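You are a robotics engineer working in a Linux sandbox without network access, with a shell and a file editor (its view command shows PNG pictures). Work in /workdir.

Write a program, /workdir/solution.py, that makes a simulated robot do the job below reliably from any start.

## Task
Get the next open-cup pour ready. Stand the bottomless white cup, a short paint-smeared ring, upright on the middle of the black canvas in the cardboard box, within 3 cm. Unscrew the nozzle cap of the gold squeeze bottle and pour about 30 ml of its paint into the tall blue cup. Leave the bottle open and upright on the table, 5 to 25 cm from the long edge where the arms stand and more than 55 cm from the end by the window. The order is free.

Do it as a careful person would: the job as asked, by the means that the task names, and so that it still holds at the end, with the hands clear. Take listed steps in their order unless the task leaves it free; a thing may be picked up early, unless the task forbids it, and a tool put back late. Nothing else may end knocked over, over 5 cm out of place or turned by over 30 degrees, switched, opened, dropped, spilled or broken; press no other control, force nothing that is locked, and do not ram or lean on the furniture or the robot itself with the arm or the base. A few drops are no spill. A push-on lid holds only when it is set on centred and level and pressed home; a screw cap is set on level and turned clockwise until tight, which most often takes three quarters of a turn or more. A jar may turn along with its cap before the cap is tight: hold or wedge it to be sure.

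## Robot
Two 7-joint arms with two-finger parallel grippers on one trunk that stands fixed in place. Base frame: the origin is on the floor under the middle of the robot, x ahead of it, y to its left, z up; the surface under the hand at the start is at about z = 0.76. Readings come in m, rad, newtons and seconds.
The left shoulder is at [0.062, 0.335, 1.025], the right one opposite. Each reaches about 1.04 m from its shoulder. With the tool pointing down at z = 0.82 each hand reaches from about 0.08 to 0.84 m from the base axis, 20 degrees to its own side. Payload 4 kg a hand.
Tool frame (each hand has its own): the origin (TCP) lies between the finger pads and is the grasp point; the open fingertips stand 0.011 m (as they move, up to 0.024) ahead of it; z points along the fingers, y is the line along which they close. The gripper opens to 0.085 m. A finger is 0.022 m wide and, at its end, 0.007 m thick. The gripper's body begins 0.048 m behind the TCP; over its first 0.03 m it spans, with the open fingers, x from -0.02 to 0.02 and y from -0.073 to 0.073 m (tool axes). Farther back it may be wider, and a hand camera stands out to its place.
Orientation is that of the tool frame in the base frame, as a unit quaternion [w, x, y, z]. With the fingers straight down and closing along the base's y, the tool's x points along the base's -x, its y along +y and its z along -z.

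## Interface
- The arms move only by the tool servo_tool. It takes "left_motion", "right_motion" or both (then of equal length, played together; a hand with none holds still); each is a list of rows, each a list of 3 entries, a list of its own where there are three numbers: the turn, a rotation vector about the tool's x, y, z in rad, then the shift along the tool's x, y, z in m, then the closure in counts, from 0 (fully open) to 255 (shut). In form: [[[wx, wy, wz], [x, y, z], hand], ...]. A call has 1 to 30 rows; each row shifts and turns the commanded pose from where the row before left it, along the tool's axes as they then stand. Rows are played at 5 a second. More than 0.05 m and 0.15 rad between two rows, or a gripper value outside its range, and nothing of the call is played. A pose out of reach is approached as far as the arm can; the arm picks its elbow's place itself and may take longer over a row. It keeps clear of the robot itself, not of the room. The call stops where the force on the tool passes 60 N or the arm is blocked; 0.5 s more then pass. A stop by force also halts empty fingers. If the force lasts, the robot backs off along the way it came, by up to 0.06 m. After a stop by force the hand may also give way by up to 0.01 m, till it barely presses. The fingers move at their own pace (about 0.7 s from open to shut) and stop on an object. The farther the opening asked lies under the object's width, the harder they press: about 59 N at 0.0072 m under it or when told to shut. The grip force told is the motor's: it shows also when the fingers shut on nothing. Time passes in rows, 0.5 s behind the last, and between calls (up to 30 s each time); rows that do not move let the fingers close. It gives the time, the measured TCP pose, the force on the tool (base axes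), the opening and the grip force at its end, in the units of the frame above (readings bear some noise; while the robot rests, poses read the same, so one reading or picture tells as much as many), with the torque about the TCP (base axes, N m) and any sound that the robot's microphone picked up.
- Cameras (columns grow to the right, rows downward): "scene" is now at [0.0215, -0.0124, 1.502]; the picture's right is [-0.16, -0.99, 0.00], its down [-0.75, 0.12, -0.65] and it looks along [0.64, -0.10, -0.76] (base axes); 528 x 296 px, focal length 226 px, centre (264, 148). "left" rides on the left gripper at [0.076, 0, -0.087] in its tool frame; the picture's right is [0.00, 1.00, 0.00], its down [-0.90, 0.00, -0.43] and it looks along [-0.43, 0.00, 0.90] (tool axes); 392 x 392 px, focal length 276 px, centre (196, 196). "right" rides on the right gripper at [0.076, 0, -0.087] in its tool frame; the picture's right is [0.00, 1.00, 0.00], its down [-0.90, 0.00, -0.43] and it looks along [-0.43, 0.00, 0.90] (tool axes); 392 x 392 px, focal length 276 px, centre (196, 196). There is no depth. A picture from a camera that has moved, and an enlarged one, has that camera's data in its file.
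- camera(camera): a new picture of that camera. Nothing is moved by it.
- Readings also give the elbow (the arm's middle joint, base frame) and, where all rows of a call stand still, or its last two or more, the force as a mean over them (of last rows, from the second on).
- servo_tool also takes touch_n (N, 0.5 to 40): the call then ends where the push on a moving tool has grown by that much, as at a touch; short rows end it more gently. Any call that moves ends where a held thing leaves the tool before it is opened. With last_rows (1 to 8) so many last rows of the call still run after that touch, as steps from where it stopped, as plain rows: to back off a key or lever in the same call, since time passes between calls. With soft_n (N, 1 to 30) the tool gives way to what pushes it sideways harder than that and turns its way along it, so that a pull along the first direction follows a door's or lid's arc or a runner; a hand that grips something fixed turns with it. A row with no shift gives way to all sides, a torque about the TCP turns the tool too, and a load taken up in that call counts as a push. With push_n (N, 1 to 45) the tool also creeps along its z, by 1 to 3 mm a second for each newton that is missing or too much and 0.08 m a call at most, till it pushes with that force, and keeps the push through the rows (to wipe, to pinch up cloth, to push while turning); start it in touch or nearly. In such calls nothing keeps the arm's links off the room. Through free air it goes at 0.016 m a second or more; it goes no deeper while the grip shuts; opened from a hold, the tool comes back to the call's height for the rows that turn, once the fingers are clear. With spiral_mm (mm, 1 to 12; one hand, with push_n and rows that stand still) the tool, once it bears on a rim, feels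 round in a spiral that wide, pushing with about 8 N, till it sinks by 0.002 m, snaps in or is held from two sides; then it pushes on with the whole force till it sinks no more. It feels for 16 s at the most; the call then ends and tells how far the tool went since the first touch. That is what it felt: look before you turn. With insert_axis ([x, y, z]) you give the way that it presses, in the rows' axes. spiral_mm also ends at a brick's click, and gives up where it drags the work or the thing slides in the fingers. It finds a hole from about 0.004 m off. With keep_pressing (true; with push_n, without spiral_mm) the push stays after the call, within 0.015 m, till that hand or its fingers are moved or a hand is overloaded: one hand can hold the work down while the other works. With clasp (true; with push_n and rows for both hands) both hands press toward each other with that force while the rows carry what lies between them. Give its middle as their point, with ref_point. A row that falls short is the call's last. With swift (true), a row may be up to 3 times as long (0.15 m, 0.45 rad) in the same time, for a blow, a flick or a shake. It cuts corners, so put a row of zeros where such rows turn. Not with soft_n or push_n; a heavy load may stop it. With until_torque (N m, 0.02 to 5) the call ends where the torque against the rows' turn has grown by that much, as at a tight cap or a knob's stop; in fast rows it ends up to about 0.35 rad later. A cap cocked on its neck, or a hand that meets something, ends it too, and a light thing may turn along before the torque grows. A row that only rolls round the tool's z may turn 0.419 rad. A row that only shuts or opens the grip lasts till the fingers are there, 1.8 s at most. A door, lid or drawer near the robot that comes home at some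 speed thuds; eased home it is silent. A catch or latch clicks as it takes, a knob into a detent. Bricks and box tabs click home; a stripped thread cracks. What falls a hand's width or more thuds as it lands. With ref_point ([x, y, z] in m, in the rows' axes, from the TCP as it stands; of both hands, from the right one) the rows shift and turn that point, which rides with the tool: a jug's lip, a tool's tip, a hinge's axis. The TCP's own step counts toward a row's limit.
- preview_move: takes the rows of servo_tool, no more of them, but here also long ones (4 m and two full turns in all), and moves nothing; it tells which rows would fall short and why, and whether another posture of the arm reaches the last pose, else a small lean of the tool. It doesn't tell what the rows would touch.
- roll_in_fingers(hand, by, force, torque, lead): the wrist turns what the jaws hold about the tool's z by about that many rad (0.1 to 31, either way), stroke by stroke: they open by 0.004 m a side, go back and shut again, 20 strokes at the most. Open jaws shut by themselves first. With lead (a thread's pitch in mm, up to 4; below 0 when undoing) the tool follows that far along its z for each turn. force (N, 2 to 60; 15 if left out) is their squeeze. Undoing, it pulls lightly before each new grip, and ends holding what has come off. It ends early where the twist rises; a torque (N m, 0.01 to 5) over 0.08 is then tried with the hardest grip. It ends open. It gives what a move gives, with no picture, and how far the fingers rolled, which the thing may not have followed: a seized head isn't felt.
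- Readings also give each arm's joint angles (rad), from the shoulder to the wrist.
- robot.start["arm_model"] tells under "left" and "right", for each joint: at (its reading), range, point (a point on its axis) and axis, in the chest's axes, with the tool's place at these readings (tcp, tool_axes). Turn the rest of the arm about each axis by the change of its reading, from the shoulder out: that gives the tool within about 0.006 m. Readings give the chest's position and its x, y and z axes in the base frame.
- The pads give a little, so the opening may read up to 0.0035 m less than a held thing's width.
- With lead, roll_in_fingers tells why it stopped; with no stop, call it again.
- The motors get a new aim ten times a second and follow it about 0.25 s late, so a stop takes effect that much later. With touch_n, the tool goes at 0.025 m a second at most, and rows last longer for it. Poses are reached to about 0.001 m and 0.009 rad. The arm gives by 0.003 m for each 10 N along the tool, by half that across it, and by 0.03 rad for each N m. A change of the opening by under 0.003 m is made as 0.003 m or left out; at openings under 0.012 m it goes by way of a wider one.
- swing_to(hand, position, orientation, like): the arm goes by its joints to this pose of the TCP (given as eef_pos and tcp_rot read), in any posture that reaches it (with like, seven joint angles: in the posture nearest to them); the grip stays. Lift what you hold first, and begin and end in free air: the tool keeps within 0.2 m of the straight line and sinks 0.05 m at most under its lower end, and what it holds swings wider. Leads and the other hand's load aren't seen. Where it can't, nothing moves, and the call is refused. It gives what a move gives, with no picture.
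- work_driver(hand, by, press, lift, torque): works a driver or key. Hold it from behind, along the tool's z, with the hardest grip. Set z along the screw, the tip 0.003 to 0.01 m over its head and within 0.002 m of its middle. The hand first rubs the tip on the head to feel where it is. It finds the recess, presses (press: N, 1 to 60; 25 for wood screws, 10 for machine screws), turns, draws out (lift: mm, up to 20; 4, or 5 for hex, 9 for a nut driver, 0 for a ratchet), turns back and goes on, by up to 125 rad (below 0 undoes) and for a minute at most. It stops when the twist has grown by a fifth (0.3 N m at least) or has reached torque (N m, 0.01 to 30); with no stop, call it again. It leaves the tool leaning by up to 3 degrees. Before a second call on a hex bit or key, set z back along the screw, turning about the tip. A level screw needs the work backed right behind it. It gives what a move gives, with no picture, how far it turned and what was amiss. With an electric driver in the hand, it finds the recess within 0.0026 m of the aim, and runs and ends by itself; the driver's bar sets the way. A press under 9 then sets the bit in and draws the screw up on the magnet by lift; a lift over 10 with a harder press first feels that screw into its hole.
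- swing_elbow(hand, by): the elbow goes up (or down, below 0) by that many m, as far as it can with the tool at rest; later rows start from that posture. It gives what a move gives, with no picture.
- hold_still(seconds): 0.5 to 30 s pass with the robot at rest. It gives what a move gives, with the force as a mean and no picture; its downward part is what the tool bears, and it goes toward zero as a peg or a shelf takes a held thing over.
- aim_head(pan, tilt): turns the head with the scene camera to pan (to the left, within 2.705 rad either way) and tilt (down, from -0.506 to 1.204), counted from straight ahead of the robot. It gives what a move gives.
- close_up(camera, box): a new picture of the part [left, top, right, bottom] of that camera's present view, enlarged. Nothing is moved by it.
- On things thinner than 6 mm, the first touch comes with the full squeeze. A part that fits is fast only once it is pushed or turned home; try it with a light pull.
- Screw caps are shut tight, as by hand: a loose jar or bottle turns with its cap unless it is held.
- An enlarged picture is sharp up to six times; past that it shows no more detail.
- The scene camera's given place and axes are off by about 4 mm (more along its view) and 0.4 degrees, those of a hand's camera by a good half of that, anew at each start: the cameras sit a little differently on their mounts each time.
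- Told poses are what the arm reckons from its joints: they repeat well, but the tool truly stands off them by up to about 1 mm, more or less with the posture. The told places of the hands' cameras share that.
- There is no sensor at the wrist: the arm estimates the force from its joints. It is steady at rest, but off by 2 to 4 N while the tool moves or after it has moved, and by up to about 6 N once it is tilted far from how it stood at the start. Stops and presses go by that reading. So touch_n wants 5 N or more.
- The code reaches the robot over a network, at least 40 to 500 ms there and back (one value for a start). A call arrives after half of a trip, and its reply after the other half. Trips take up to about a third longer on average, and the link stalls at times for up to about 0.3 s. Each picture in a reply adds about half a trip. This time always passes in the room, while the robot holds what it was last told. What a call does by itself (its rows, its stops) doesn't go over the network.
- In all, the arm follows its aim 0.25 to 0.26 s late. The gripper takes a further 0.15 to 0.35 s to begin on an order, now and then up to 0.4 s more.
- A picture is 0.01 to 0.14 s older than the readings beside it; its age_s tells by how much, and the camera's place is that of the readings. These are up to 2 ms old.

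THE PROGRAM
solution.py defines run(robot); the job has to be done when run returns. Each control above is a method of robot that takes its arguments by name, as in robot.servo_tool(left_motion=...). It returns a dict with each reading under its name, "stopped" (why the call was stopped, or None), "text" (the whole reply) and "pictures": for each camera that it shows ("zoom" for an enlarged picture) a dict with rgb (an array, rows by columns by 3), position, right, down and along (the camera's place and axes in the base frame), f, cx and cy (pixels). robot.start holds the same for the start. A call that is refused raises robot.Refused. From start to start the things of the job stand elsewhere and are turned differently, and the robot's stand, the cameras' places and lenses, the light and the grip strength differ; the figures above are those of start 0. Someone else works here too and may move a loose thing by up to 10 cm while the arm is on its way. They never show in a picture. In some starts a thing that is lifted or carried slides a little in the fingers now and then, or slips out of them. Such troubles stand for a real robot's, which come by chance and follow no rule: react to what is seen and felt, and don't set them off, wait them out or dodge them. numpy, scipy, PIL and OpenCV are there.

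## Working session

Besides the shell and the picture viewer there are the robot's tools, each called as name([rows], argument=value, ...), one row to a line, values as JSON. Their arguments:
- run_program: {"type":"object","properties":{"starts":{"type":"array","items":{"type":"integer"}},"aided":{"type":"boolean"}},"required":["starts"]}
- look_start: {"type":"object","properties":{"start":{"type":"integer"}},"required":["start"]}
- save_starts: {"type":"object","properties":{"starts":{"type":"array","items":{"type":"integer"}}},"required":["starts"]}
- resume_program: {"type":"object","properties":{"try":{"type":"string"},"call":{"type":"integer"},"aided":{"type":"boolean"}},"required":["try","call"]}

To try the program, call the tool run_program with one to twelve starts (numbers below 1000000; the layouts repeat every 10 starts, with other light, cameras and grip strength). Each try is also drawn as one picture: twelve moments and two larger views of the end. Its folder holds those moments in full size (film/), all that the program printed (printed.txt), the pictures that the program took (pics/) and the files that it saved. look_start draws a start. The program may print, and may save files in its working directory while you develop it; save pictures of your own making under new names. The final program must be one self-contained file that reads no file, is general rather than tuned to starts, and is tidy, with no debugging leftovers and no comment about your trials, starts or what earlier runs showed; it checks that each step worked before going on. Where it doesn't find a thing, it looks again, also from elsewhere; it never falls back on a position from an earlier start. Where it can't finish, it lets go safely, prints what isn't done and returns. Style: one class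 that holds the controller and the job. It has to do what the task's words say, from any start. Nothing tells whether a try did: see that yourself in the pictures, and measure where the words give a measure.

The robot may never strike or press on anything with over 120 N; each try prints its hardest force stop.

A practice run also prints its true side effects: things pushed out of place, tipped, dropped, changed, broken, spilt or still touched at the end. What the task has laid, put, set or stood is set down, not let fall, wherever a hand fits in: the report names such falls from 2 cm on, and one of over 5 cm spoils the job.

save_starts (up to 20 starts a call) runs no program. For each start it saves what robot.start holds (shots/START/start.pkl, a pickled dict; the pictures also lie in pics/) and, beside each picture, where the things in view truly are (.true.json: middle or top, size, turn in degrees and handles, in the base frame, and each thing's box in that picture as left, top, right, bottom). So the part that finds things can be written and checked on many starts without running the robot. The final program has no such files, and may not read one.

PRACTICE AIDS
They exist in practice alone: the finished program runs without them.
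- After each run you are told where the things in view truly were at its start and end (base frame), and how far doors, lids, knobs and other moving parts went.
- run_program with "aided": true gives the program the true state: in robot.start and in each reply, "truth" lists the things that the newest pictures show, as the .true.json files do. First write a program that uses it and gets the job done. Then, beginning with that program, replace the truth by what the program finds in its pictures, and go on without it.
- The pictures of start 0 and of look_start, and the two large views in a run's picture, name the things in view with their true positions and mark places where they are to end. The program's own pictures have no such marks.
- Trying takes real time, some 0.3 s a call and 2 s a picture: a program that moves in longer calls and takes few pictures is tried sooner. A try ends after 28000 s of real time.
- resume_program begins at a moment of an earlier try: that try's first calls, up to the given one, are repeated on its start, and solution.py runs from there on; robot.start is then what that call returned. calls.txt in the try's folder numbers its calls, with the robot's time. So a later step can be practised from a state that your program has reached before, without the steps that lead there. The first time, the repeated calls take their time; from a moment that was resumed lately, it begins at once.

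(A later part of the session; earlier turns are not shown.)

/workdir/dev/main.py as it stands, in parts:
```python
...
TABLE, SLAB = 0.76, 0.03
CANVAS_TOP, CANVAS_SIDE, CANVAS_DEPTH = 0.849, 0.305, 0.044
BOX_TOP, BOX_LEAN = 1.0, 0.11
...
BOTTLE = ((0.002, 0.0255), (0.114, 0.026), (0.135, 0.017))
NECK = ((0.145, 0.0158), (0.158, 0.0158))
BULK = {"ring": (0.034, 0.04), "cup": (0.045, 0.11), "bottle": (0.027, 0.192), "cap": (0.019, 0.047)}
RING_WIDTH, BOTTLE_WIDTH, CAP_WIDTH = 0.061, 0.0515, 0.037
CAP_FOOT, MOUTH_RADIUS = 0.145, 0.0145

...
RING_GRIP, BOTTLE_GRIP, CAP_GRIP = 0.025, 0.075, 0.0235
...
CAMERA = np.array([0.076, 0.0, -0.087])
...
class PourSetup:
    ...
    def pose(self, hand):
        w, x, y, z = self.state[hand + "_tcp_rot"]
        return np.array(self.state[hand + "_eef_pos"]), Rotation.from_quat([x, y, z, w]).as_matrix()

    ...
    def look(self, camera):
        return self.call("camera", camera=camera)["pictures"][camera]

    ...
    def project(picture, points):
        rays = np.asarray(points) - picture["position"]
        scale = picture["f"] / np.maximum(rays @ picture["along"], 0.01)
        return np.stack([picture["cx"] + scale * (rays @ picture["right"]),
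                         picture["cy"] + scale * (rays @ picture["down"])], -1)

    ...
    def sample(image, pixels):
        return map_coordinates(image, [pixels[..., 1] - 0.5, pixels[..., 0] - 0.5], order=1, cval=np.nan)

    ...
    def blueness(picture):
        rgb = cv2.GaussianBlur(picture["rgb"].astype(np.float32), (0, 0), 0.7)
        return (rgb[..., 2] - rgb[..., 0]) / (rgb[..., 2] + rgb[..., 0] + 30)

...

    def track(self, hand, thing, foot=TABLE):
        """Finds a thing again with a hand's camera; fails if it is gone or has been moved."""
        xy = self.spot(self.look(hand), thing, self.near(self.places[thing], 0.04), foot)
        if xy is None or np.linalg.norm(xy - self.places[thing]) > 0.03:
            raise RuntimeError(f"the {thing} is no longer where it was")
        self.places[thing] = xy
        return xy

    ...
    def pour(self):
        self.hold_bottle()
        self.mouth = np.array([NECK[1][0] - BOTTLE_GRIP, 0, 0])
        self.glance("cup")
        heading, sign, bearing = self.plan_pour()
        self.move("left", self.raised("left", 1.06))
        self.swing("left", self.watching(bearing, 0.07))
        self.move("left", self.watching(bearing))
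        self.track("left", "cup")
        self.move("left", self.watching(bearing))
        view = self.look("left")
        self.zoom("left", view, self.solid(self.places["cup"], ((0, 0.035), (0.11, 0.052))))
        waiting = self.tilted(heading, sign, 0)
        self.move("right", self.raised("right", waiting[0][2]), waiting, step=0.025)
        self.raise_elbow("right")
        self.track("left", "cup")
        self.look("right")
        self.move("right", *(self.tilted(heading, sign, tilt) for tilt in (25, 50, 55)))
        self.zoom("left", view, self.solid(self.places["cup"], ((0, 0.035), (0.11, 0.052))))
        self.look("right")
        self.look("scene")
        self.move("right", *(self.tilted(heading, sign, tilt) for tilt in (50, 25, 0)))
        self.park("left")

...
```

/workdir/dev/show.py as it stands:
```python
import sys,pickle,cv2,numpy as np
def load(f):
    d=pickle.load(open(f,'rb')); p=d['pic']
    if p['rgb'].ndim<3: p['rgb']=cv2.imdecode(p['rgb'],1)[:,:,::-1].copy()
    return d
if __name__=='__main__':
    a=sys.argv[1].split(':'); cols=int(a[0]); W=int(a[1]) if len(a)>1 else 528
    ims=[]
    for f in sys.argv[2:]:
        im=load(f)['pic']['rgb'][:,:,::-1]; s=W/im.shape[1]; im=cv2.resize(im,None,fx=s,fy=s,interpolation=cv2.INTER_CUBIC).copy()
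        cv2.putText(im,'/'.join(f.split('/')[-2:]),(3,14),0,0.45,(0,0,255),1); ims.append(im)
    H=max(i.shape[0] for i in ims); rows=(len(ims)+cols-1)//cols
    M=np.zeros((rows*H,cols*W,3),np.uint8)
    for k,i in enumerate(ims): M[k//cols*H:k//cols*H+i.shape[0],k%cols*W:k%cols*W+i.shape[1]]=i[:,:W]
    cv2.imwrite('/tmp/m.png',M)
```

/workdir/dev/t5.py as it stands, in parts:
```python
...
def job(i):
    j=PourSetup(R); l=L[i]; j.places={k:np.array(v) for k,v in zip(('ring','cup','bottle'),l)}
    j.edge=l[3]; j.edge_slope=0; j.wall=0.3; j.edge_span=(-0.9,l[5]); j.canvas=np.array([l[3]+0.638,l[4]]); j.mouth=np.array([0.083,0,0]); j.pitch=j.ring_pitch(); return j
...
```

View /tmp/m.png

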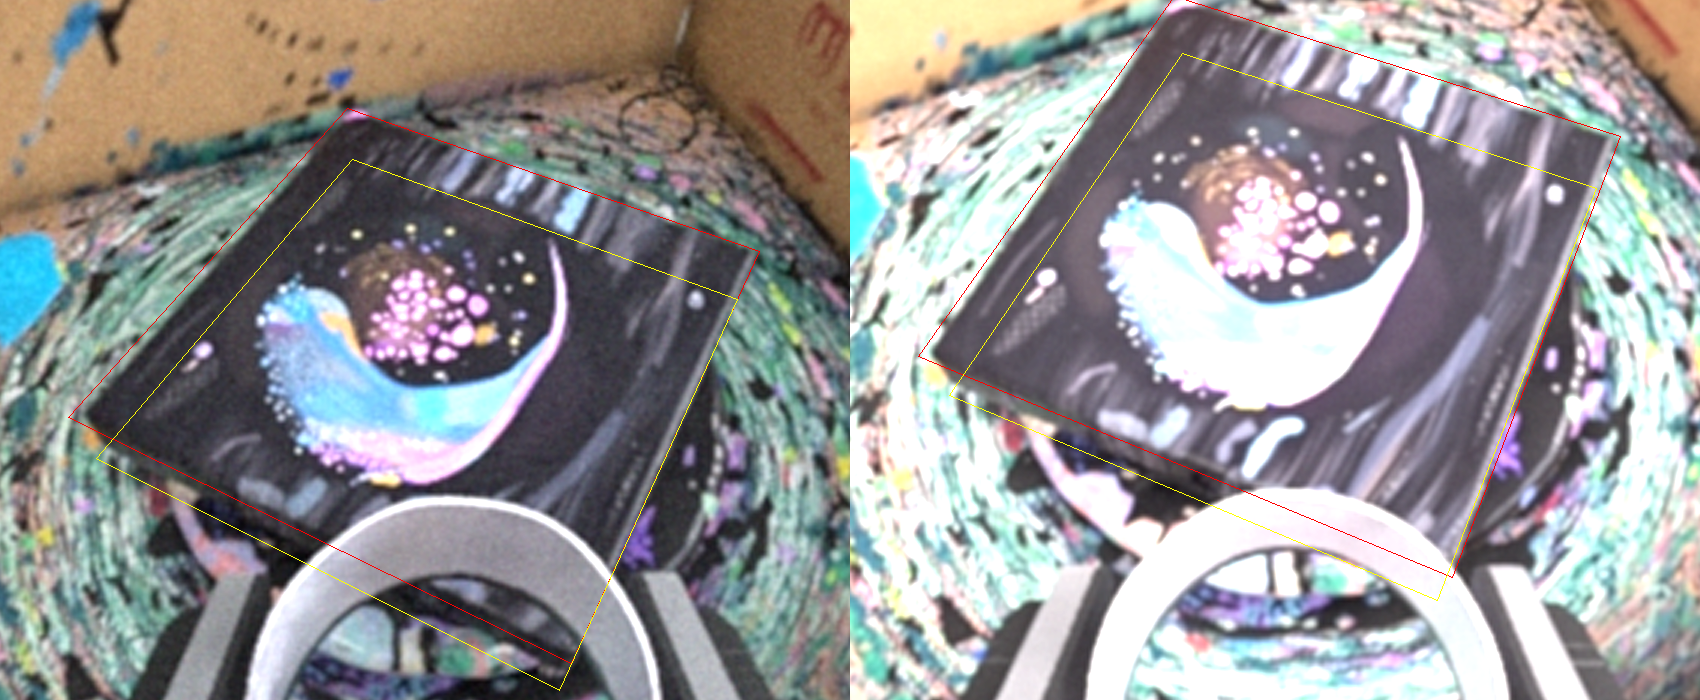

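```bash
cd /workdir/dev; python3 - <<'E'
s=open('main.py').read()
def rep(a,b,n=1):
    global s
    assert s.count(a)>=1,a
    s=s.replace(a,b,n)
rep('0.849, 0.305, 0.044','0.849, 0.296, 0.044')
rep('''    def track(self''','''    def check_seat(self):
        """Sees how the bottle sits in the right hand; returns how far it has slid or leans, at its mouth."""
        picture = self.look("right")
        position, axes = self.pose("right")
        gold = -self.blueness(picture)

        def shade(x, y, z):
            return self.sample(gold, self.project(picture, position + np.stack(np.broadcast_arrays(x, y, z), -1) @ axes.T))

        slide, ahead, lean = (grid.reshape(-1, 1) for grid in np.meshgrid(
            np.arange(-0.012, 0.046, 0.001), np.arange(-0.014, 0.0141, 0.002), np.arange(-0.24, 0.25, 0.04)))
        heights = np.linspace(0.085, BOTTLE[2][0], 18)
        radii, along = np.interp(heights, *zip(*BOTTLE)), heights - BOTTLE_GRIP - slide
        x, z = along * np.cos(lean), ahead + along * np.sin(lean)
        turned = radii / (z - CAMERA[2])  # seen from close by, the outline lies before the axis
        y, z = radii * np.sqrt(1 - turned ** 2), z - radii * turned
        falls = sum(np.nan_to_num(shade(x, side * (y - 0.0007), z) - shade(x, side * (y + 0.0007), z)).clip(-0.2, 0.2)
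                    for side in (1, -1))
        best = falls.mean(1).argmax()
        self.last_share = falls[best].mean(), slide[best, 0], ahead[best, 0], lean[best, 0]  # DEV
        if falls[best].mean() < 0.1:
            raise RuntimeError("the bottle is not seen between the fingers")
        axis = np.array([math.cos(lean[best, 0]), 0, math.sin(lean[best, 0])])
        self.mouth = np.array([0, 0, ahead[best, 0]]) + (MOUTH - BOTTLE_GRIP - slide[best, 0]) * axis
        neck = self.mouth - 0.006 * axis
        self.neck = np.nanmedian(shade(neck[0], np.linspace(-0.008, 0.008, 9), neck[2] - 0.015))
        return np.linalg.norm(self.mouth - [MOUTH - BOTTLE_GRIP, 0, 0])

    def track(self''')
rep('CAP_FOOT, MOUTH_RADIUS = 0.145, 0.0145','CAP_FOOT, MOUTH, MOUTH_RADIUS = 0.145, 0.158, 0.0145')
rep('NECK = ((0.145, 0.0158), (0.158, 0.0158))\n','')
rep('NECK[1][0]','MOUTH')
open('main.py','w').write(s)
E
cat > t9.py <<'E'
import sys,glob,json,time
from t5 import *
from show import load
j=job(0)
for f in sorted(glob.glob('../runs/0*/p[0-9]*.pkl')):
    if sys.argv[1:] and not any(a in f for a in sys.argv[1:]): continue
    d=load(f); s=d['s']
    if d['cam']=='right' and not d['zoom'] and 0.045<s['right_opening']<0.055:
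        j.state=s; j.look=lambda c:d['pic']; t0=time.time()
        try: r=j.check_seat()
        except RuntimeError: r=-1
        P,A=j.pose('right'); b=d['truth']['gold paint bottle']; c=d['truth']['gold paint bottle nozzle cap']
        bc=A.T@(b['centre']-P); cc=A.T@(c['centre']-P); on=np.linalg.norm(bc-cc)<0.095
        print(f[8:-4],np.array(j.last_share),'mouth',j.mouth*1000,'true',(bc+(cc-bc)*0.079/0.089 if on else bc+[0.079,0,0])*1000,'on' if on else 'OFF',b['tilt'],'neck %.2f'%j.neck,round(time.time()-t0,2))
E
python3 t9.py; python3 t8.py | grep -v ring | cut -c1-70 | paste - -
```

```text
009_start21/p058 [ 0.166 -0.004  0.008 -0.24 ] mouth [ 84.506   0.    -12.68 ] true [82.988  0.433 -0.25 ] on 0 neck 0.09 0.14
009_start21/p067 [ 0.323 -0.002  0.004 -0.16 ] mouth [83.914  0.    -9.542] true [83.088  1.088 -0.8  ] on 1 neck 0.09 0.13
009_start21/p073 [ 0.34  -0.002  0.004 -0.16 ] mouth [83.914  0.    -9.542] true [82.201  0.294 -0.006] OFF 0 neck 0.42 0.13
011_start21/p075 [ 0.24  -0.001  0.004 -0.08 ] mouth [83.731  0.    -2.713] true [84.189  0.045  0.17 ] on 0 neck 0.09 0.13
011_start21/p083 [ 0.186  0.001  0.006 -0.2  ] mouth [ 80.365   0.    -10.291] true [83.788  0.247  0.315] on 0 neck 0.09 0.13
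011_start21/p091 [ 0.202  0.     0.008 -0.24 ] mouth [ 80.621   0.    -11.729] true [83.788 -0.206  0.598] on 0 neck 0.09 0.13
011_start21/p099 [ 0.181  0.001  0.006 -0.2  ] mouth [ 80.365   0.    -10.291] true [83.502 -0.177 -0.205] on 0 neck 0.08 0.13
011_start21/p107 [ 0.191  0.     0.006 -0.2  ] mouth [ 81.346   0.    -10.49 ] true [83.4    0.308  0.236] on 0 neck 0.08 0.13
011_start21/p112 [ 0.242 -0.003  0.006 -0.16 ] mouth [84.902  0.    -7.701] true [84.088  0.059  0.497] on 0 neck 0.09 0.13
011_start24/p058 [ 0.382 -0.004  0.    -0.04 ] mouth [86.93   0.    -3.479] true [83.888  0.265  1.975] on 0 neck 0.09 0.13
011_start24/p063 [ 0.391 -0.005 -0.002  0.04 ] mouth [87.93   0.     1.519] true [83.306 -0.677  2.04 ] on 0 neck 0.09 0.13
011_start24/p069 [ 0.395 -0.004  0.    -0.04 ] mouth [86.93   0.    -3.479] true [83.688 -0.396  2.086] on 0 neck 0.10 0.13
011_start24/p075 [ 0.4   -0.004 -0.002  0.   ] mouth [87.  0. -2.] true [82.7   -0.305  1.199] OFF 0 neck 0.39 0.14
011_start24/p092 [ 0.319 -0.004 -0.004  0.08 ] mouth [86.722  0.     2.953] true [83.4   -0.107  1.199] OFF 0 neck 0.41 0.13
011_start24/p095 [ 0.289 -0.004  0.002  0.   ] mouth [87.  0.  2.] true [82.519  0.833  1.495] OFF 55 neck 0.45 0.13
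011_start24/p104 [ 0.357 -0.004 -0.002  0.04 ] mouth [86.93   0.     1.479] true [83.202 -0.197  1.909] OFF 0 neck 0.40 0.13
011_start26/p081 [ 0.326 -0.001  0.002 -0.04 ] mouth [83.933  0.    -1.359] true [82.002 -0.314  0.856] on 0 neck 0.11 0.13
011_start26/p085 [ 0.246  0.026  0.    -0.24 ] mouth [ 55.366   0.    -13.549] true [53.39   0.454  0.931] on 1 neck 0.11 0.13
011_start26/p091 [ 0.307  0.026  0.004 -0.12 ] mouth [56.59   0.    -2.824] true [53.549  0.2    3.071] on 0 neck 0.11 0.12
011_start26/p095 [ 0.305  0.025  0.004 -0.16 ] mouth [57.259  0.    -5.24 ] true [54.193  0.007  1.917] on 0 neck 0.11 0.12
011_start26/p103 [ 0.327  0.019  0.006 -0.24 ] mouth [62.166  0.    -9.213] true [59.993 -0.18   6.54 ] on 1 neck 0.11 0.13
011_start26/p107 [ 0.32   0.02   0.006 -0.24 ] mouth [61.194  0.    -8.975] true [59.686 -0.551  6.344] on 4 neck 0.11 0.13
011_start26/p114 [ 0.304  0.02   0.006 -0.24 ] mouth [61.194  0.    -8.975] true [59.368  0.247  6.522] on 4 neck 0.11 0.13
011_start26/p118 [ 0.324  0.019  0.006 -0.24 ] mouth [62.166  0.    -9.213] true [59.487  0.113  6.432] on 4 neck 0.11 0.13
011_start26/p125 [ 0.322  0.02   0.006 -0.24 ] mouth [61.194  0.    -8.975] true [59.107 -0.207  6.756] on 5 neck 0.11 0.13
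011_start26/p129 [ 0.317  0.02   0.006 -0.24 ] mouth [61.194  0.    -8.975] true [59.9   -0.224  6.113] on 5 neck 0.11 0.13
011_start26/p136 [ 0.311  0.02   0.006 -0.24 ] mouth [61.194  0.    -8.975] true [59.3   -0.25   6.216] on 4 neck 0.11 0.13
011_start26/p140 [ 0.325  0.019  0.006 -0.24 ] mouth [62.166  0.    -9.213] true [59.707 -0.434  6.454] on 4 neck 0.11 0.13
011_start26/p147 [ 0.296  0.02   0.006 -0.24 ] mouth [61.194  0.    -8.975] true [59.3    0.2    6.213] on 4 neck 0.11 0.13
011_start26/p151 [ 0.322  0.02   0.006 -0.24 ] mouth [61.194  0.    -8.975] true [59.5   -0.132  6.313] on 4 neck 0.11 0.13
011_start26/p158 [ 0.325  0.02   0.006 -0.24 ] mouth [61.194  0.    -8.975] true [59.273  0.     6.851] on 4 neck 0.11 0.13
011_start26/p162 [ 0.318  0.02   0.006 -0.24 ] mouth [61.194  0.    -8.975] true [59.8    0.1    6.713] on 4 neck 0.11 0.13
011_start26/p169 [ 0.322  0.02   0.006 -0.24 ] mouth [61.194  0.    -8.975] true [59.3   -0.175  6.327] on 4 neck 0.11 0.13
011_start27/p083 [ 0.192 -0.004 -0.004  0.   ] mouth [87.  0. -4.] true [84.288 -0.041  4.168] on 0 neck 0.09 0.13
011_start27/p088 [0.208 0.001 0.006 0.04 ] mouth [81.934  0.     9.279] true [83.709 -0.155  4.433] on 0 neck 0.09 0.13
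011_start27/p094 [ 0.213  0.001  0.01  -0.12 ] mouth [81.41   0.     0.184] true [84.192  0.093  3.916] on 0 neck 0.10 0.13
011_start27/p100 [ 0.214  0.001  0.006 -0.04 ] mouth [81.934  0.     2.721] true [84.217  0.69   2.669] OFF 0 neck 0.43 0.13
011_start27/p117 [ 0.227  0.004 -0.002  0.04 ] mouth [78.937  0.     1.159] true [79.9  1.7 -0.6] OFF 2 neck 0.43 0.13
011_start27/p120 [ 0.26   0.005  0.    -0.24 ] mouth [ 75.764   0.    -18.541] true [77.926  0.383 -2.3  ] OFF 55 neck 0.43 0.13
011_start27/p129 [ 0.217  0.008 -0.002  0.   ] mouth [75.  0. -2.] true [77.1  0.2 -1.8] OFF 3 neck 0.46 0.13
011_start27/p136 [ 0.221  0.008 -0.002  0.   ] mouth [75.  0. -2.] true [77.8  0.1 -2.1] OFF 3 neck 0.46 0.13
011_start27/p140 [ 0.298  0.004 -0.006 -0.04 ] mouth [78.937  0.    -9.159] true [77.2    1.193 -1.705] OFF 3 neck 0.45 0.13
011_start27/p147 [ 0.225  0.006 -0.002 -0.04 ] mouth [76.938  0.    -5.079] true [78.   0.1 -2.3] OFF 3 neck 0.46 0.13
011_start27/p151 [ 0.216  0.007 -0.002  0.   ] mouth [76.  0. -2.] true [77.8  0.5 -2.3] OFF 3 neck 0.46 0.13
011_start27/p158 [ 0.221  0.007  0.    -0.08 ] mouth [75.757  0.    -6.074] true [77.8  0.9 -1.9] OFF 3 neck 0.46 0.13
011_start27/p162 [ 0.217  0.007  0.    -0.08 ] mouth [75.757  0.    -6.074] true [77.1  0.2 -2.8] OFF 3 neck 0.46 0.13
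011_start27/p169 [0.215 0.008 0.    0.   ] mouth [75.  0.  0.] true [77.8  0.2 -2.2] OFF 3 neck 0.46 0.13
009_start21/p008.pklscene1.1504 [-13.5  -7.5] [ 0.47 42.  ] 0.45	009_start21/p020.pklscene1.1504 [-13.5  -4. ] [ 0.42 42.  ] 0.42
009_start21/p033.pklscene1.1504 [-13.5  -3.5] [ 0.43 42.  ] 0.42	009_start27/p008.pklscene1.1502 [-12.    6.5] [ 0.42 42.  ] 0.43
009_start27/p019.pklscene1.1501 [-12.    6.5] [ 0.42 42.  ] 0.44	009_start27/p038.pklscene1.1503 [-12.    6.5] [ 0.42 42.  ] 0.42
011_start21/p012.pklscene1.1501 [-13.5  -7.5] [ 0.47 42.  ] 0.43	011_start21/p029.pklscene1.1504 [-12.  -8.] [ 0.48 42.67] 0.42
011_start21/p048.pklleft1.1198 [ 2. -0.] [ 0.54 42.  ] 0.07	011_start21/p050.pklleft0.9911 [ 3.5 -1.5] [ 0.32 42.67] 0.07
011_start21/p056.pklleft0.9194 None [ 0.15 38.  ] 0.06	011_start21/p058.pklleft0.9997 [-0.5  3. ] [ 0.37 42.  ] 0.07
011_start21/p060.pklleft1.1213 [0.5 1.5] [ 0.55 42.  ] 0.06	011_start24/p012.pklscene1.1502 [16.  1.] [ 0.43 42.67] 0.41
011_start24/p031.pklleft1.1203 [ 1. -1.] [ 0.51 42.67] 0.07	011_start24/p033.pklleft0.9883 [ 1. -0.] [ 0.32 42.67] 0.07
011_start24/p039.pklleft0.9207 None [ 0.13 88.67] 0.06	011_start24/p041.pklleft0.9995 [ 2.  -3.5] [ 0.33 42.67] 0.07
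011_start24/p043.pklleft1.1203 [-0.5 -1.5] [ 0.49 42.67] 0.07	011_start26/p012.pklscene1.1496 [ 0. -4.] [ 0.44 42.  ] 0.41
011_start26/p037.pklscene1.1002 [ 0. -6.] [ 0.26 42.67] 0.41	011_start26/p045.pklscene1.1002 [ 0.  -4.5] [ 0.26 42.67] 0.41
011_start26/p053.pklscene1.1002 [ 0. -6.] [ 0.26 42.67] 0.41	011_start27/p012.pklscene1.1502 [-12.    6.5] [ 0.43 42.  ] 0.41
011_start27/p040.pklscene1.1003 None [0.13 0.67] 0.41	011_start27/p048.pklscene1.1003 None [0.13 0.  ] 0.41
011_start27/p056.pklscene1.1003 None [0.13 0.  ] 0.41	
```

```bash
cd /workdir/dev; wc -l main.py wrap.py; sed -n 1,420p main.py
```

```text
  839 main.py
   66 wrap.py
  905 total
"""Prepares an open-cup pour: ring on the canvas, 30 ml of gold paint in the blue cup."""
import math
from contextlib import suppress

import cv2
import numpy as np
from scipy.ndimage import gaussian_filter1d, map_coordinates, maximum_filter, median_filter
from scipy.optimize import least_squares
from scipy.spatial.transform import Rotation

UP = np.array([0.0, 0.0, 1.0])

# The things, in m. A profile lists (height, radius) from the foot up.
TABLE, SLAB = 0.76, 0.03
CANVAS_TOP, CANVAS_SIDE, CANVAS_DEPTH = 0.849, 0.296, 0.044
BOX_TOP, BOX_LEAN = 1.0, 0.11
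RING = ((0.0, 0.0329), (0.039, 0.0288))
CUP = ((0.0, 0.0305), (0.11, 0.0446))
CUP_INSIDE = ((0.001, 0.0295), (0.11, 0.0435))
BOTTLE = ((0.002, 0.0255), (0.114, 0.026), (0.135, 0.017))
BULK = {"ring": (0.034, 0.04), "cup": (0.045, 0.11), "bottle": (0.027, 0.192), "cap": (0.019, 0.047)}
RING_WIDTH, BOTTLE_WIDTH, CAP_WIDTH = 0.061, 0.0515, 0.037
CAP_FOOT, MOUTH, MOUTH_RADIUS = 0.145, 0.158, 0.0145

# Height of the TCP over a thing's foot when it is gripped.
RING_GRIP, BOTTLE_GRIP, CAP_GRIP = 0.025, 0.075, 0.0235
DOSE_ML = 30.0

# The robot.
SIDE = {"left": 1, "right": -1}
SHOULDER = {"left": np.array([0.06, 0.332, 1.025]), "right": np.array([0.06, -0.332, 1.025])}
UPPER_ARM, FOREARM, HAND = 0.421, 0.314, 0.309
JOINT_LIMITS = np.array([3.05, 2.2, 3.05, 2.53, 3.05, 2.04, 3.05])
CAMERA = np.array([0.076, 0.0, -0.087])
OPEN, AROUND_BOTTLE, AROUND_CAP = 0.0852, 0.075, 0.06
POSTS = (((0.0, 0.0), 0.06, 1.6), ((0.06, 0.33), 0.055, 1.08), ((0.06, -0.33), 0.055, 1.08))


class PourSetup:
    """The controller and the job. A pose is (position, axes); a failed step raises RuntimeError."""

    def __init__(self, robot):
        self.robot = robot
        self.state = robot.start
        self.closure = {"left": 0, "right": 0}
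        self.held = {"left": None, "right": None}
        self.parked = {"left": False, "right": False}
        self.places = {}
        self.edge = self.edge_slope = self.edge_span = self.wall = self.canvas = self.pitch = None
        self.cap_off = False
        self.poured = 0.0

    # ---------------------------------------------------------------- moving

    def call(self, control, **arguments):
        try:
            reply = getattr(self.robot, control)(**arguments)
        except self.robot.Refused as refusal:
            raise RuntimeError(f"{control} was refused: {refusal}") from refusal
        if reply.get("left_eef_pos") is not None:
            self.state = reply
        return reply

    def pose(self, hand):
        w, x, y, z = self.state[hand + "_tcp_rot"]
        return np.array(self.state[hand + "_eef_pos"]), Rotation.from_quat([x, y, z, w]).as_matrix()

    @staticmethod
    def axes(heading, pitch=0.0, roll=0.0):
        """Tool axes for fingers that point along a heading and pitch down, camera on top (degrees)."""
        level = np.array([[0, 0, 1], [0, -1, 0], [1, 0, 0]])
        return (Rotation.from_euler("ZY", [heading, pitch], degrees=True).as_matrix() @ level
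                @ Rotation.from_euler("z", roll, degrees=True).as_matrix())

    @staticmethod
    def between(start, end, step, turn):
        """Evenly spaced poses that lead from one pose to another."""
        twist = Rotation.from_matrix(start[1].T @ end[1]).as_rotvec()
        count = max(1, math.ceil(np.linalg.norm(end[0] - start[0]) / step), math.ceil(np.linalg.norm(twist) / turn))
        return [(start[0] + (end[0] - start[0]) * k / count,
                 start[1] @ Rotation.from_rotvec(twist * k / count).as_matrix()) for k in range(1, count + 1)]

    def filled(self, poses):
        """The poses of a way, with more between those that lie far apart."""
        return poses[:1] + [pose for pair in zip(poses, poses[1:]) for pose in self.between(*pair, 0.08, 0.5)]

    def play(self, hand, poses, step=0.035, turn=0.12, **options):
        """Moves through the poses; returns why the move was stopped, or None."""
        rows, now = [], self.pose(hand)
        for goal in poses:
            for position, axes in self.between(now, goal, step, turn):
                twist = Rotation.from_matrix(now[1].T @ axes).as_rotvec()
                rows.append([twist.tolist(), (now[1].T @ (position - now[0])).tolist(), self.closure[hand]])
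                now = position, axes
        self.parked[hand] = False
        for first in range(0, len(rows), 30):
            stopped = self.call("servo_tool", **{hand + "_motion": rows[first:first + 30]}, **options)["stopped"]
            if stopped:
                return stopped
        return None

    def move(self, hand, *poses, step=0.035, turn=0.12):
        """Moves through the poses and checks that the hand has arrived with what it holds."""
        stopped = self.play(hand, poses, step, turn)
        self.check_hold(hand)
        if self.miss(hand, poses[-1]) > 0.005 and not stopped:
            self.raise_elbow(hand, 0.0)
            stopped = self.play(hand, poses[-1:], step, turn)
        if self.miss(hand, poses[-1]) > 0.008:
            raise RuntimeError(f"the {hand} hand did not get where it should ({stopped or 'it fell short'})")

    def miss(self, hand, goal):
        position, axes = self.pose(hand)
        return max(np.linalg.norm(position - goal[0]), 0.15 * Rotation.from_matrix(axes.T @ goal[1]).magnitude())

    def raised(self, hand, height):
        position, axes = self.pose(hand)
        return np.r_[position[:2], max(height, position[2])], axes

    def swing(self, hand, goal):
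        """Goes to a pose by the joints, into the posture with the elbow up; by a detour if no way is found."""
        def go(pose):
            x, y, z, w = Rotation.from_matrix(pose[1]).as_quat().tolist()
            joints = np.clip(self.posture(hand, pose)[0], -JOINT_LIMITS, JOINT_LIMITS)
            with suppress(RuntimeError):
                self.call("swing_to", hand=hand, position=pose[0].tolist(), orientation=[w, x, y, z], like=joints.tolist())
            self.check_hold(hand)
            return self.miss(hand, pose) < 0.01

        self.parked[hand] = False
        detour = np.array([0.4, 0.3 * SIDE[hand], 1.15]), self.axes(180, 90)
        if not (go(goal) or go(goal) or (go(detour) and go(goal))):
            raise RuntimeError(f"the {hand} arm did not finish its swing")

    def raise_elbow(self, hand, slack=0.03):
        sag = self.posture(hand, self.pose(hand))[1][2] - self.state[hand + "_elbow"][2]
        if sag > slack + 0.005:
            self.call("swing_elbow", hand=hand, by=float(sag))

    def grip(self, hand, opening):
        """Drives the fingers to an opening and returns the one that they reach."""
        self.closure[hand] = int(np.clip(round((OPEN - opening) / OPEN * 255), 0, 255))
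        self.call("servo_tool", **{hand + "_motion": [[[0, 0, 0], [0, 0, 0], self.closure[hand]]]})
        return self.state[hand + "_opening"]

    def take(self, hand, thing, width, squeeze):
        """Shuts the fingers on a thing and checks that they have stopped on it."""
        opening = self.grip(hand, width - squeeze)
        if abs(opening - width) > 0.008 or self.state[hand + "_grip_force"] < 1:
            raise RuntimeError(f"the fingers missed the {thing}")
        self.held[hand] = thing, opening
        self.places.pop(thing, None)

    def check_hold(self, hand):
        if self.held[hand]:
            thing, opening = self.held[hand]
            if self.state[hand + "_opening"] < opening - 0.006 or self.state[hand + "_grip_force"] < 0.6:
                self.held[hand] = None
                raise RuntimeError(f"the {thing} slipped out of the fingers")

    def set_down(self, hand, goal, margin=0.02):
        """Lowers what the hand holds toward the pose until it is felt to stand."""
        position, axes = goal
        self.move(hand, (position + margin * UP, axes), step=0.02)
        for _ in range(3):
            before = self.state[hand + "_force"][2]
            touched = self.play(hand, [(position - 0.006 * UP, axes)], step=0.003, touch_n=6)
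            self.check_hold(hand)
            height = self.pose(hand)[0][2] - position[2]
            if height < 0.003 or (touched and self.state[hand + "_force"][2] > before + 4):
                return height
        raise RuntimeError(f"the {self.held[hand][0]} did not come to stand")

    def release(self, hand, opening):
        thing, self.held[hand] = self.held[hand][0], None
        self.places[thing] = self.pose(hand)[0][:2]
        self.grip(hand, opening)

    def park(self, hand):
        """Lifts an empty hand and takes it to its own side, out of the head camera's way."""
        if self.parked[hand] or self.held[hand]:
            return
        if self.closure[hand]:
            self.grip(hand, AROUND_BOTTLE)
        position, axes = self.pose(hand)
        high = np.r_[position[:2], max(1.12, position[2])]
        wrist = high - HAND * axes[:, 2] - SHOULDER[hand]
        spare = math.sqrt(0.69 ** 2 - wrist[2] ** 2) / np.linalg.norm(wrist[:2])
        high[:2] -= wrist[:2] * max(0.0, 1 - spare)
        self.move(hand, (high, axes))
        if hand == "left":
            self.swing(hand, (np.array([0.38, 0.46, 1.15]), self.axes(-70, 35)))
        else:
            self.swing(hand, (np.array([0.42, -0.48, 1.15]), self.axes(70)))
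        self.parked[hand] = True

    # -------------------------------------------------------------- planning

    @staticmethod
    def posture(hand, pose):
        """Joint angles and elbow for a pose with the elbow up, and how far the wrist is from the shoulder."""
        position, axes = pose
        arm = position - HAND * axes[:, 2] - SHOULDER[hand]
        reach = np.linalg.norm(arm)
        span = np.clip(reach, 0.15, UPPER_ARM + FOREARM - 1e-4)
        swivel = math.atan2(arm[1], arm[0])
        bend = math.acos((span ** 2 - UPPER_ARM ** 2 - FOREARM ** 2) / (2 * UPPER_ARM * FOREARM))
        lift = math.acos(arm[2] / reach) - math.atan2(FOREARM * math.sin(bend), UPPER_ARM + FOREARM * math.cos(bend))
        wrist = Rotation.from_euler("ZY", [swivel, lift + bend]).as_matrix().T @ axes @ np.diag([-1, -1, 1])
        flex = math.acos(np.clip(wrist[2, 2], -1, 1))
        rolls = np.array([math.atan2(wrist[1, 2], wrist[0, 2]), math.atan2(wrist[2, 1], -wrist[2, 0])])
        if hand == "right" or (axes[2, 2] > -0.95 and abs(rolls[1]) > math.pi / 2):
            flex, rolls = -flex, rolls - np.copysign(math.pi, rolls)
        joints = np.array([-SIDE[hand] * swivel, lift, 0, bend, SIDE[hand] * rolls[0], flex, SIDE[hand] * rolls[1]])
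        elbow = SHOULDER[hand] + Rotation.from_euler("ZY", [swivel, lift]).apply(UPPER_ARM * UP)
        return joints, elbow, reach

    def body(self, hand, pose, opening=OPEN):
        """Spheres (x, y, z, radius) that cover the hand, the forearm and, at its width, the bottle."""
        half = opening / 2
        parts = [(0, 0, -0.085, 0.04), (0, 0, -0.13, 0.04), (0, 0, -0.19, 0.046), (0, 0, -0.25, 0.047),
                 (*CAMERA, 0.022)]
        for sign in (1, -1):
            parts += [(0, sign * (half + 0.004), 0.006, 0.013), (0, sign * (half + 0.011), -0.022, 0.014),
                      (0, sign * (half + 0.014), -0.055, 0.02), (0.065, sign * 0.025, -0.155, 0.028)]
        if opening == BOTTLE_WIDTH:
            parts += [(-0.058, 0, 0, 0.03), (-0.02, 0, 0, 0.027), (0.03, 0, 0, 0.027), (0.07, 0, 0, 0.02)]
        parts = np.array(parts, float)
        parts[:, :3] = pose[0] + parts[:, :3] @ pose[1].T
        forearm = np.linspace(pose[0] - HAND * pose[1][:, 2], self.posture(hand, pose)[1], 5)
        return np.vstack([parts, np.column_stack([forearm, np.full(5, 0.05)])])

    def depth(self, points):
        """Distance from the table's front edge."""
        points = np.asarray(points)
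        return (points[..., 0] - self.edge - self.edge_slope * points[..., 1]) / math.hypot(1, self.edge_slope)

    def on_table(self, depth, y):
        return np.stack(np.broadcast_arrays(self.edge + self.edge_slope * y + depth, y), -1)

    def room(self, hand, poses, opening=OPEN, skip=(), other=None):
        """The least margin, in m, that the poses leave to obstacles and to the arm's limits."""
        margin = 1.0
        for pose in poses:
            joints, _, reach = self.posture(hand, pose)
            slack = JOINT_LIMITS - np.abs(joints)
            slack[5] += 0.25  # the elbow swings out to spare the wrist
            margin = min(margin, 0.25 * slack.min(), 1.5 * (0.728 - reach))
            if margin < 0:
                return margin
        spheres = np.vstack([self.body(hand, pose, opening) for pose in poses])
        centres, radii = spheres[:, :3], spheres[:, 3]
        posts = [(xy, BULK[name][0], TABLE + BULK[name][1]) for name, xy in self.places.items() if name not in skip]
        gaps = [(np.linalg.norm(centres[:, :2] - xy, axis=1) - radius, top) for xy, radius, top in [*posts, *POSTS]]
        wall = self.wall - BOX_LEAN * (centres[:, 2].clip(TABLE, BOX_TOP) - TABLE)
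        for aside, top in gaps + [(wall - self.depth(centres), BOX_TOP)]:
            margin = min(margin, (np.hypot(aside.clip(0), (centres[:, 2] - top).clip(0)) - radii).min())
        if other is not None:
            apart = np.linalg.norm(centres[:, None] - other[:, :3], axis=2) - radii[:, None] - other[:, 3]
            margin = min(margin, apart.min())
        return margin

    @staticmethod
    def choose(options, what, enough=0.04):
        """The best of (margin, cost, choice): margin counts up to a comfortable one, less its cost."""
        options = [option for option in options if option[0] > 0.003]
        if not options:
            raise RuntimeError(f"there is no room to {what}")
        return max(options, key=lambda option: min(option[0], enough) - option[1])[2]

    # ---------------------------------------------------------------- seeing

    def look(self, camera):
        return self.call("camera", camera=camera)["pictures"][camera]

    def zoom(self, camera, view, points):
        """An enlarged picture of the part of a camera's view that holds the points."""
        size = np.array(view["rgb"].shape[1::-1])
        pixels = self.project(view, points)
        low, high = pixels.min(0), pixels.max(0)
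        extent = size * np.clip(((high - low) / size).max(), 1 / 6, 1)
        corner = np.clip((low + high - extent) / 2, 0, size - extent)
        return self.call("close_up", camera=camera, box=[int(v) for v in (*corner, *(corner + extent))])["pictures"]["zoom"]

    @staticmethod
    def project(picture, points):
        rays = np.asarray(points) - picture["position"]
        scale = picture["f"] / np.maximum(rays @ picture["along"], 0.01)
        return np.stack([picture["cx"] + scale * (rays @ picture["right"]),
                         picture["cy"] + scale * (rays @ picture["down"])], -1)

    @staticmethod
    def sample(image, pixels):
        return map_coordinates(image, [pixels[..., 1] - 0.5, pixels[..., 0] - 0.5], order=1, cval=np.nan)

    @staticmethod
    def blueness(picture):
        rgb = cv2.GaussianBlur(picture["rgb"].astype(np.float32), (0, 0), 0.7)
        return (rgb[..., 2] - rgb[..., 0]) / (rgb[..., 2] + rgb[..., 0] + 30)

    @staticmethod
    def brightness(picture, channel):
        return np.log(cv2.GaussianBlur(picture["rgb"][..., channel].astype(np.float32), (0, 0), 0.7) + 20)

    @staticmethod
    def lifted(xy, z):
        xy = np.asarray(xy, float)
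        return np.concatenate([xy, np.full(xy.shape[:-1] + (1,), z)], -1)

    def circle(self, xy, z, radius, count=48):
        angles = np.linspace(0, 2 * np.pi, count, endpoint=False)
        return self.lifted(np.asarray(xy)[:2] + radius * np.column_stack([np.cos(angles), np.sin(angles)]), z)

    def solid(self, xy, profile, foot=TABLE):
        return np.vstack([self.circle(xy, foot + height, radius) for height, radius in profile])

    def outline(self, picture, points):
        pixels = self.project(picture, points)
        return pixels[cv2.convexHull(pixels.astype(np.float32), returnPoints=False)[:, 0]]

    @staticmethod
    def outside(polygons, pixels):
        """How far pixels lie outside the overlap of convex polygons, and the outward normals there."""
        corners = np.vstack(polygons)
        sides = np.vstack([np.roll(polygon, -1, 0) - polygon for polygon in polygons])
        normals = sides[:, ::-1] * [1, -1] / (np.linalg.norm(sides, axis=1, keepdims=True) + 1e-9)
        distances = pixels @ normals.T - (corners * normals).sum(1)
        return distances.max(1), normals[distances.argmax(1)]

    def border(self, polygons, count=80):
        """Points along the border of the overlap of convex polygons, with their outward normals."""
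        points = []
        for polygon in polygons:
            loop = np.vstack([polygon, polygon[:1]])
            run = np.r_[0, np.cumsum(np.linalg.norm(np.diff(loop, axis=0), axis=1))]
            stations = (np.arange(count) + 0.5) * run[-1] / count
            points.append(np.column_stack([np.interp(stations, run, loop[:, k]) for k in (0, 1)]))
        points = np.vstack(points)
        distances, normals = self.outside(polygons, points)
        return points[distances < 0.05], normals[distances < 0.05]

    def fit(self, image, model, guess, reach, contrast, hidden=None):
        """Fits a model's outline to where the image falls off outward, searching `reach` pixels to each side.

        Returns the model's values and the share of the visible outline that lies on such an edge.
        """
        values, share = np.array(guess, float), 0.0
        for span in np.maximum(3.0, reach / np.array([1, 2, 3])):
            points, normals = self.border(model(values))
            run = np.linspace(-span, span, 4 * int(span) + 1)
            profiles = self.sample(image, points[:, None] + run[:, None] * normals[:, None])
            seen = ~np.isnan(profiles).any(1)
            if hidden is not None:
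                seen &= ~hidden(points)
            if seen.sum() < max(12, 0.35 * len(points)):
                return values, 0.0
            falls = -6.3 * gaussian_filter1d(profiles[seen], 2.5, axis=1, order=1, mode="nearest")
            edges = (points[seen] + run[falls.argmax(1), None] * normals[seen])[falls.max(1) > contrast]
            if len(edges) < 10:
                return values, 0.0
            result = least_squares(lambda v: self.outside(model(v), edges)[0], values, loss="cauchy",
                                   f_scale=max(0.7, span / 8), x_scale=0.001, max_nfev=15)
            values, share = result.x, np.sum(np.abs(result.fun) < max(1.0, reach / 8)) / seen.sum()
        return values, share

    def spot(self, picture, thing, grid, foot=TABLE):
        """Where on the grid of places the ring, the cup or the bottle stands in the picture, or None."""
        def around(offsets):
            return self.sample(image, self.project(picture, self.lifted(grid, 0)[:, :, None] + offsets))

        def model(xy):
            if thing == "ring":  # the shaded floor that shows through both of its ends
                return [self.outline(picture, self.circle(xy, foot + height, radius)) for height, radius in RING]
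            return [self.outline(picture, self.solid(xy, profile, foot))]

        if thing == "ring":
            image, contrast, needed = -self.brightness(picture, 2), 0.12, 0.65
            wall = np.min([around(self.circle((0, 0), foot + height, np.interp(height, *zip(*RING)), 12))
                           for height in (0.01, 0.025, 0.039)], 0)
            score = around(self.circle((0, 0), foot + 0.02, 0.007, 6)).mean(-1) - np.sort(wall)[..., -4:].mean(-1)
        else:
            profile, colour = (CUP, 0.15) if thing == "cup" else (BOTTLE, -0.5)
            image, contrast, needed = np.sign(colour) * self.blueness(picture), 0.06, 0.5
            surface = [(height, 0.92 * np.interp(height, *zip(*profile))) for height in (0.003, 0.04, 0.075, 0.11)]
            score = np.nan_to_num(around(self.solid((0, 0), surface, foot)[::5]) / abs(colour), nan=0.4)
            score = score.clip(0, 1).mean(-1) - 0.3
        score = np.nan_to_num(score, nan=-1)
        peaks = np.argwhere((score == maximum_filter(score, 9)) & (score > 0.15))
        fits = [(None, needed)]
        for row, column in sorted(peaks, key=lambda peak: -score[tuple(peak)])[:4]:
            distance = np.linalg.norm(self.lifted(grid[row, column], foot + 0.03) - picture["position"])
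            fits.append(self.fit(image, model, grid[row, column], 0.012 * picture["f"] / distance, contrast))
        self.last_share = [round(float(f[1]), 2) for f in fits[1:]]
        return max(fits, key=lambda found: found[1])[0]

    @staticmethod
    def near(xy, reach=0.13, step=0.005):
        steps = np.arange(-reach, reach + step / 2, step)
        return np.asarray(xy)[:2] + np.stack(np.meshgrid(steps, steps), -1)

    def strip(self):
        """Places on the free strip of table in front of the box."""
        return self.on_table(np.arange(0.01, self.wall + 0.02, 0.005)[:, None],
                             np.arange(-0.75, self.edge_span[1] + 0.03, 0.005)[None])

    def find_table(self, picture):
        """Finds the table's front edge, how far it runs, and the foot of the box's front wall."""
        def along(image, x, z):
            return self.sample(image, self.project(picture, self.lifted(np.stack(np.broadcast_arrays(x, ys), -1), z)))

        warm = -self.blueness(picture)
        wood = self.brightness(picture, 1) + 3 * warm
        xs, ys = np.arange(0.1, 0.5, 0.003)[:, None], np.arange(-1.4, 0.8, 0.01)
        lines = []
        for slope in np.arange(-0.12, 0.121, 0.01):
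            floor, rim, inner = (along(wood, xs + slope * ys + offset, TABLE - SLAB) for offset in (-0.008, 0.008, 0.1))
            steps = np.where(np.abs(inner - rim) < 0.25, np.nan_to_num(rim - floor).clip(0, 0.8), 0)
            row = steps.sum(1).argmax()
            lines.append((steps[row].sum(), xs[row, 0], slope, ys[median_filter(steps[row], 9) > 0.15]))
        _, edge, slope, seen = max(lines, key=lambda line: line[0])
```

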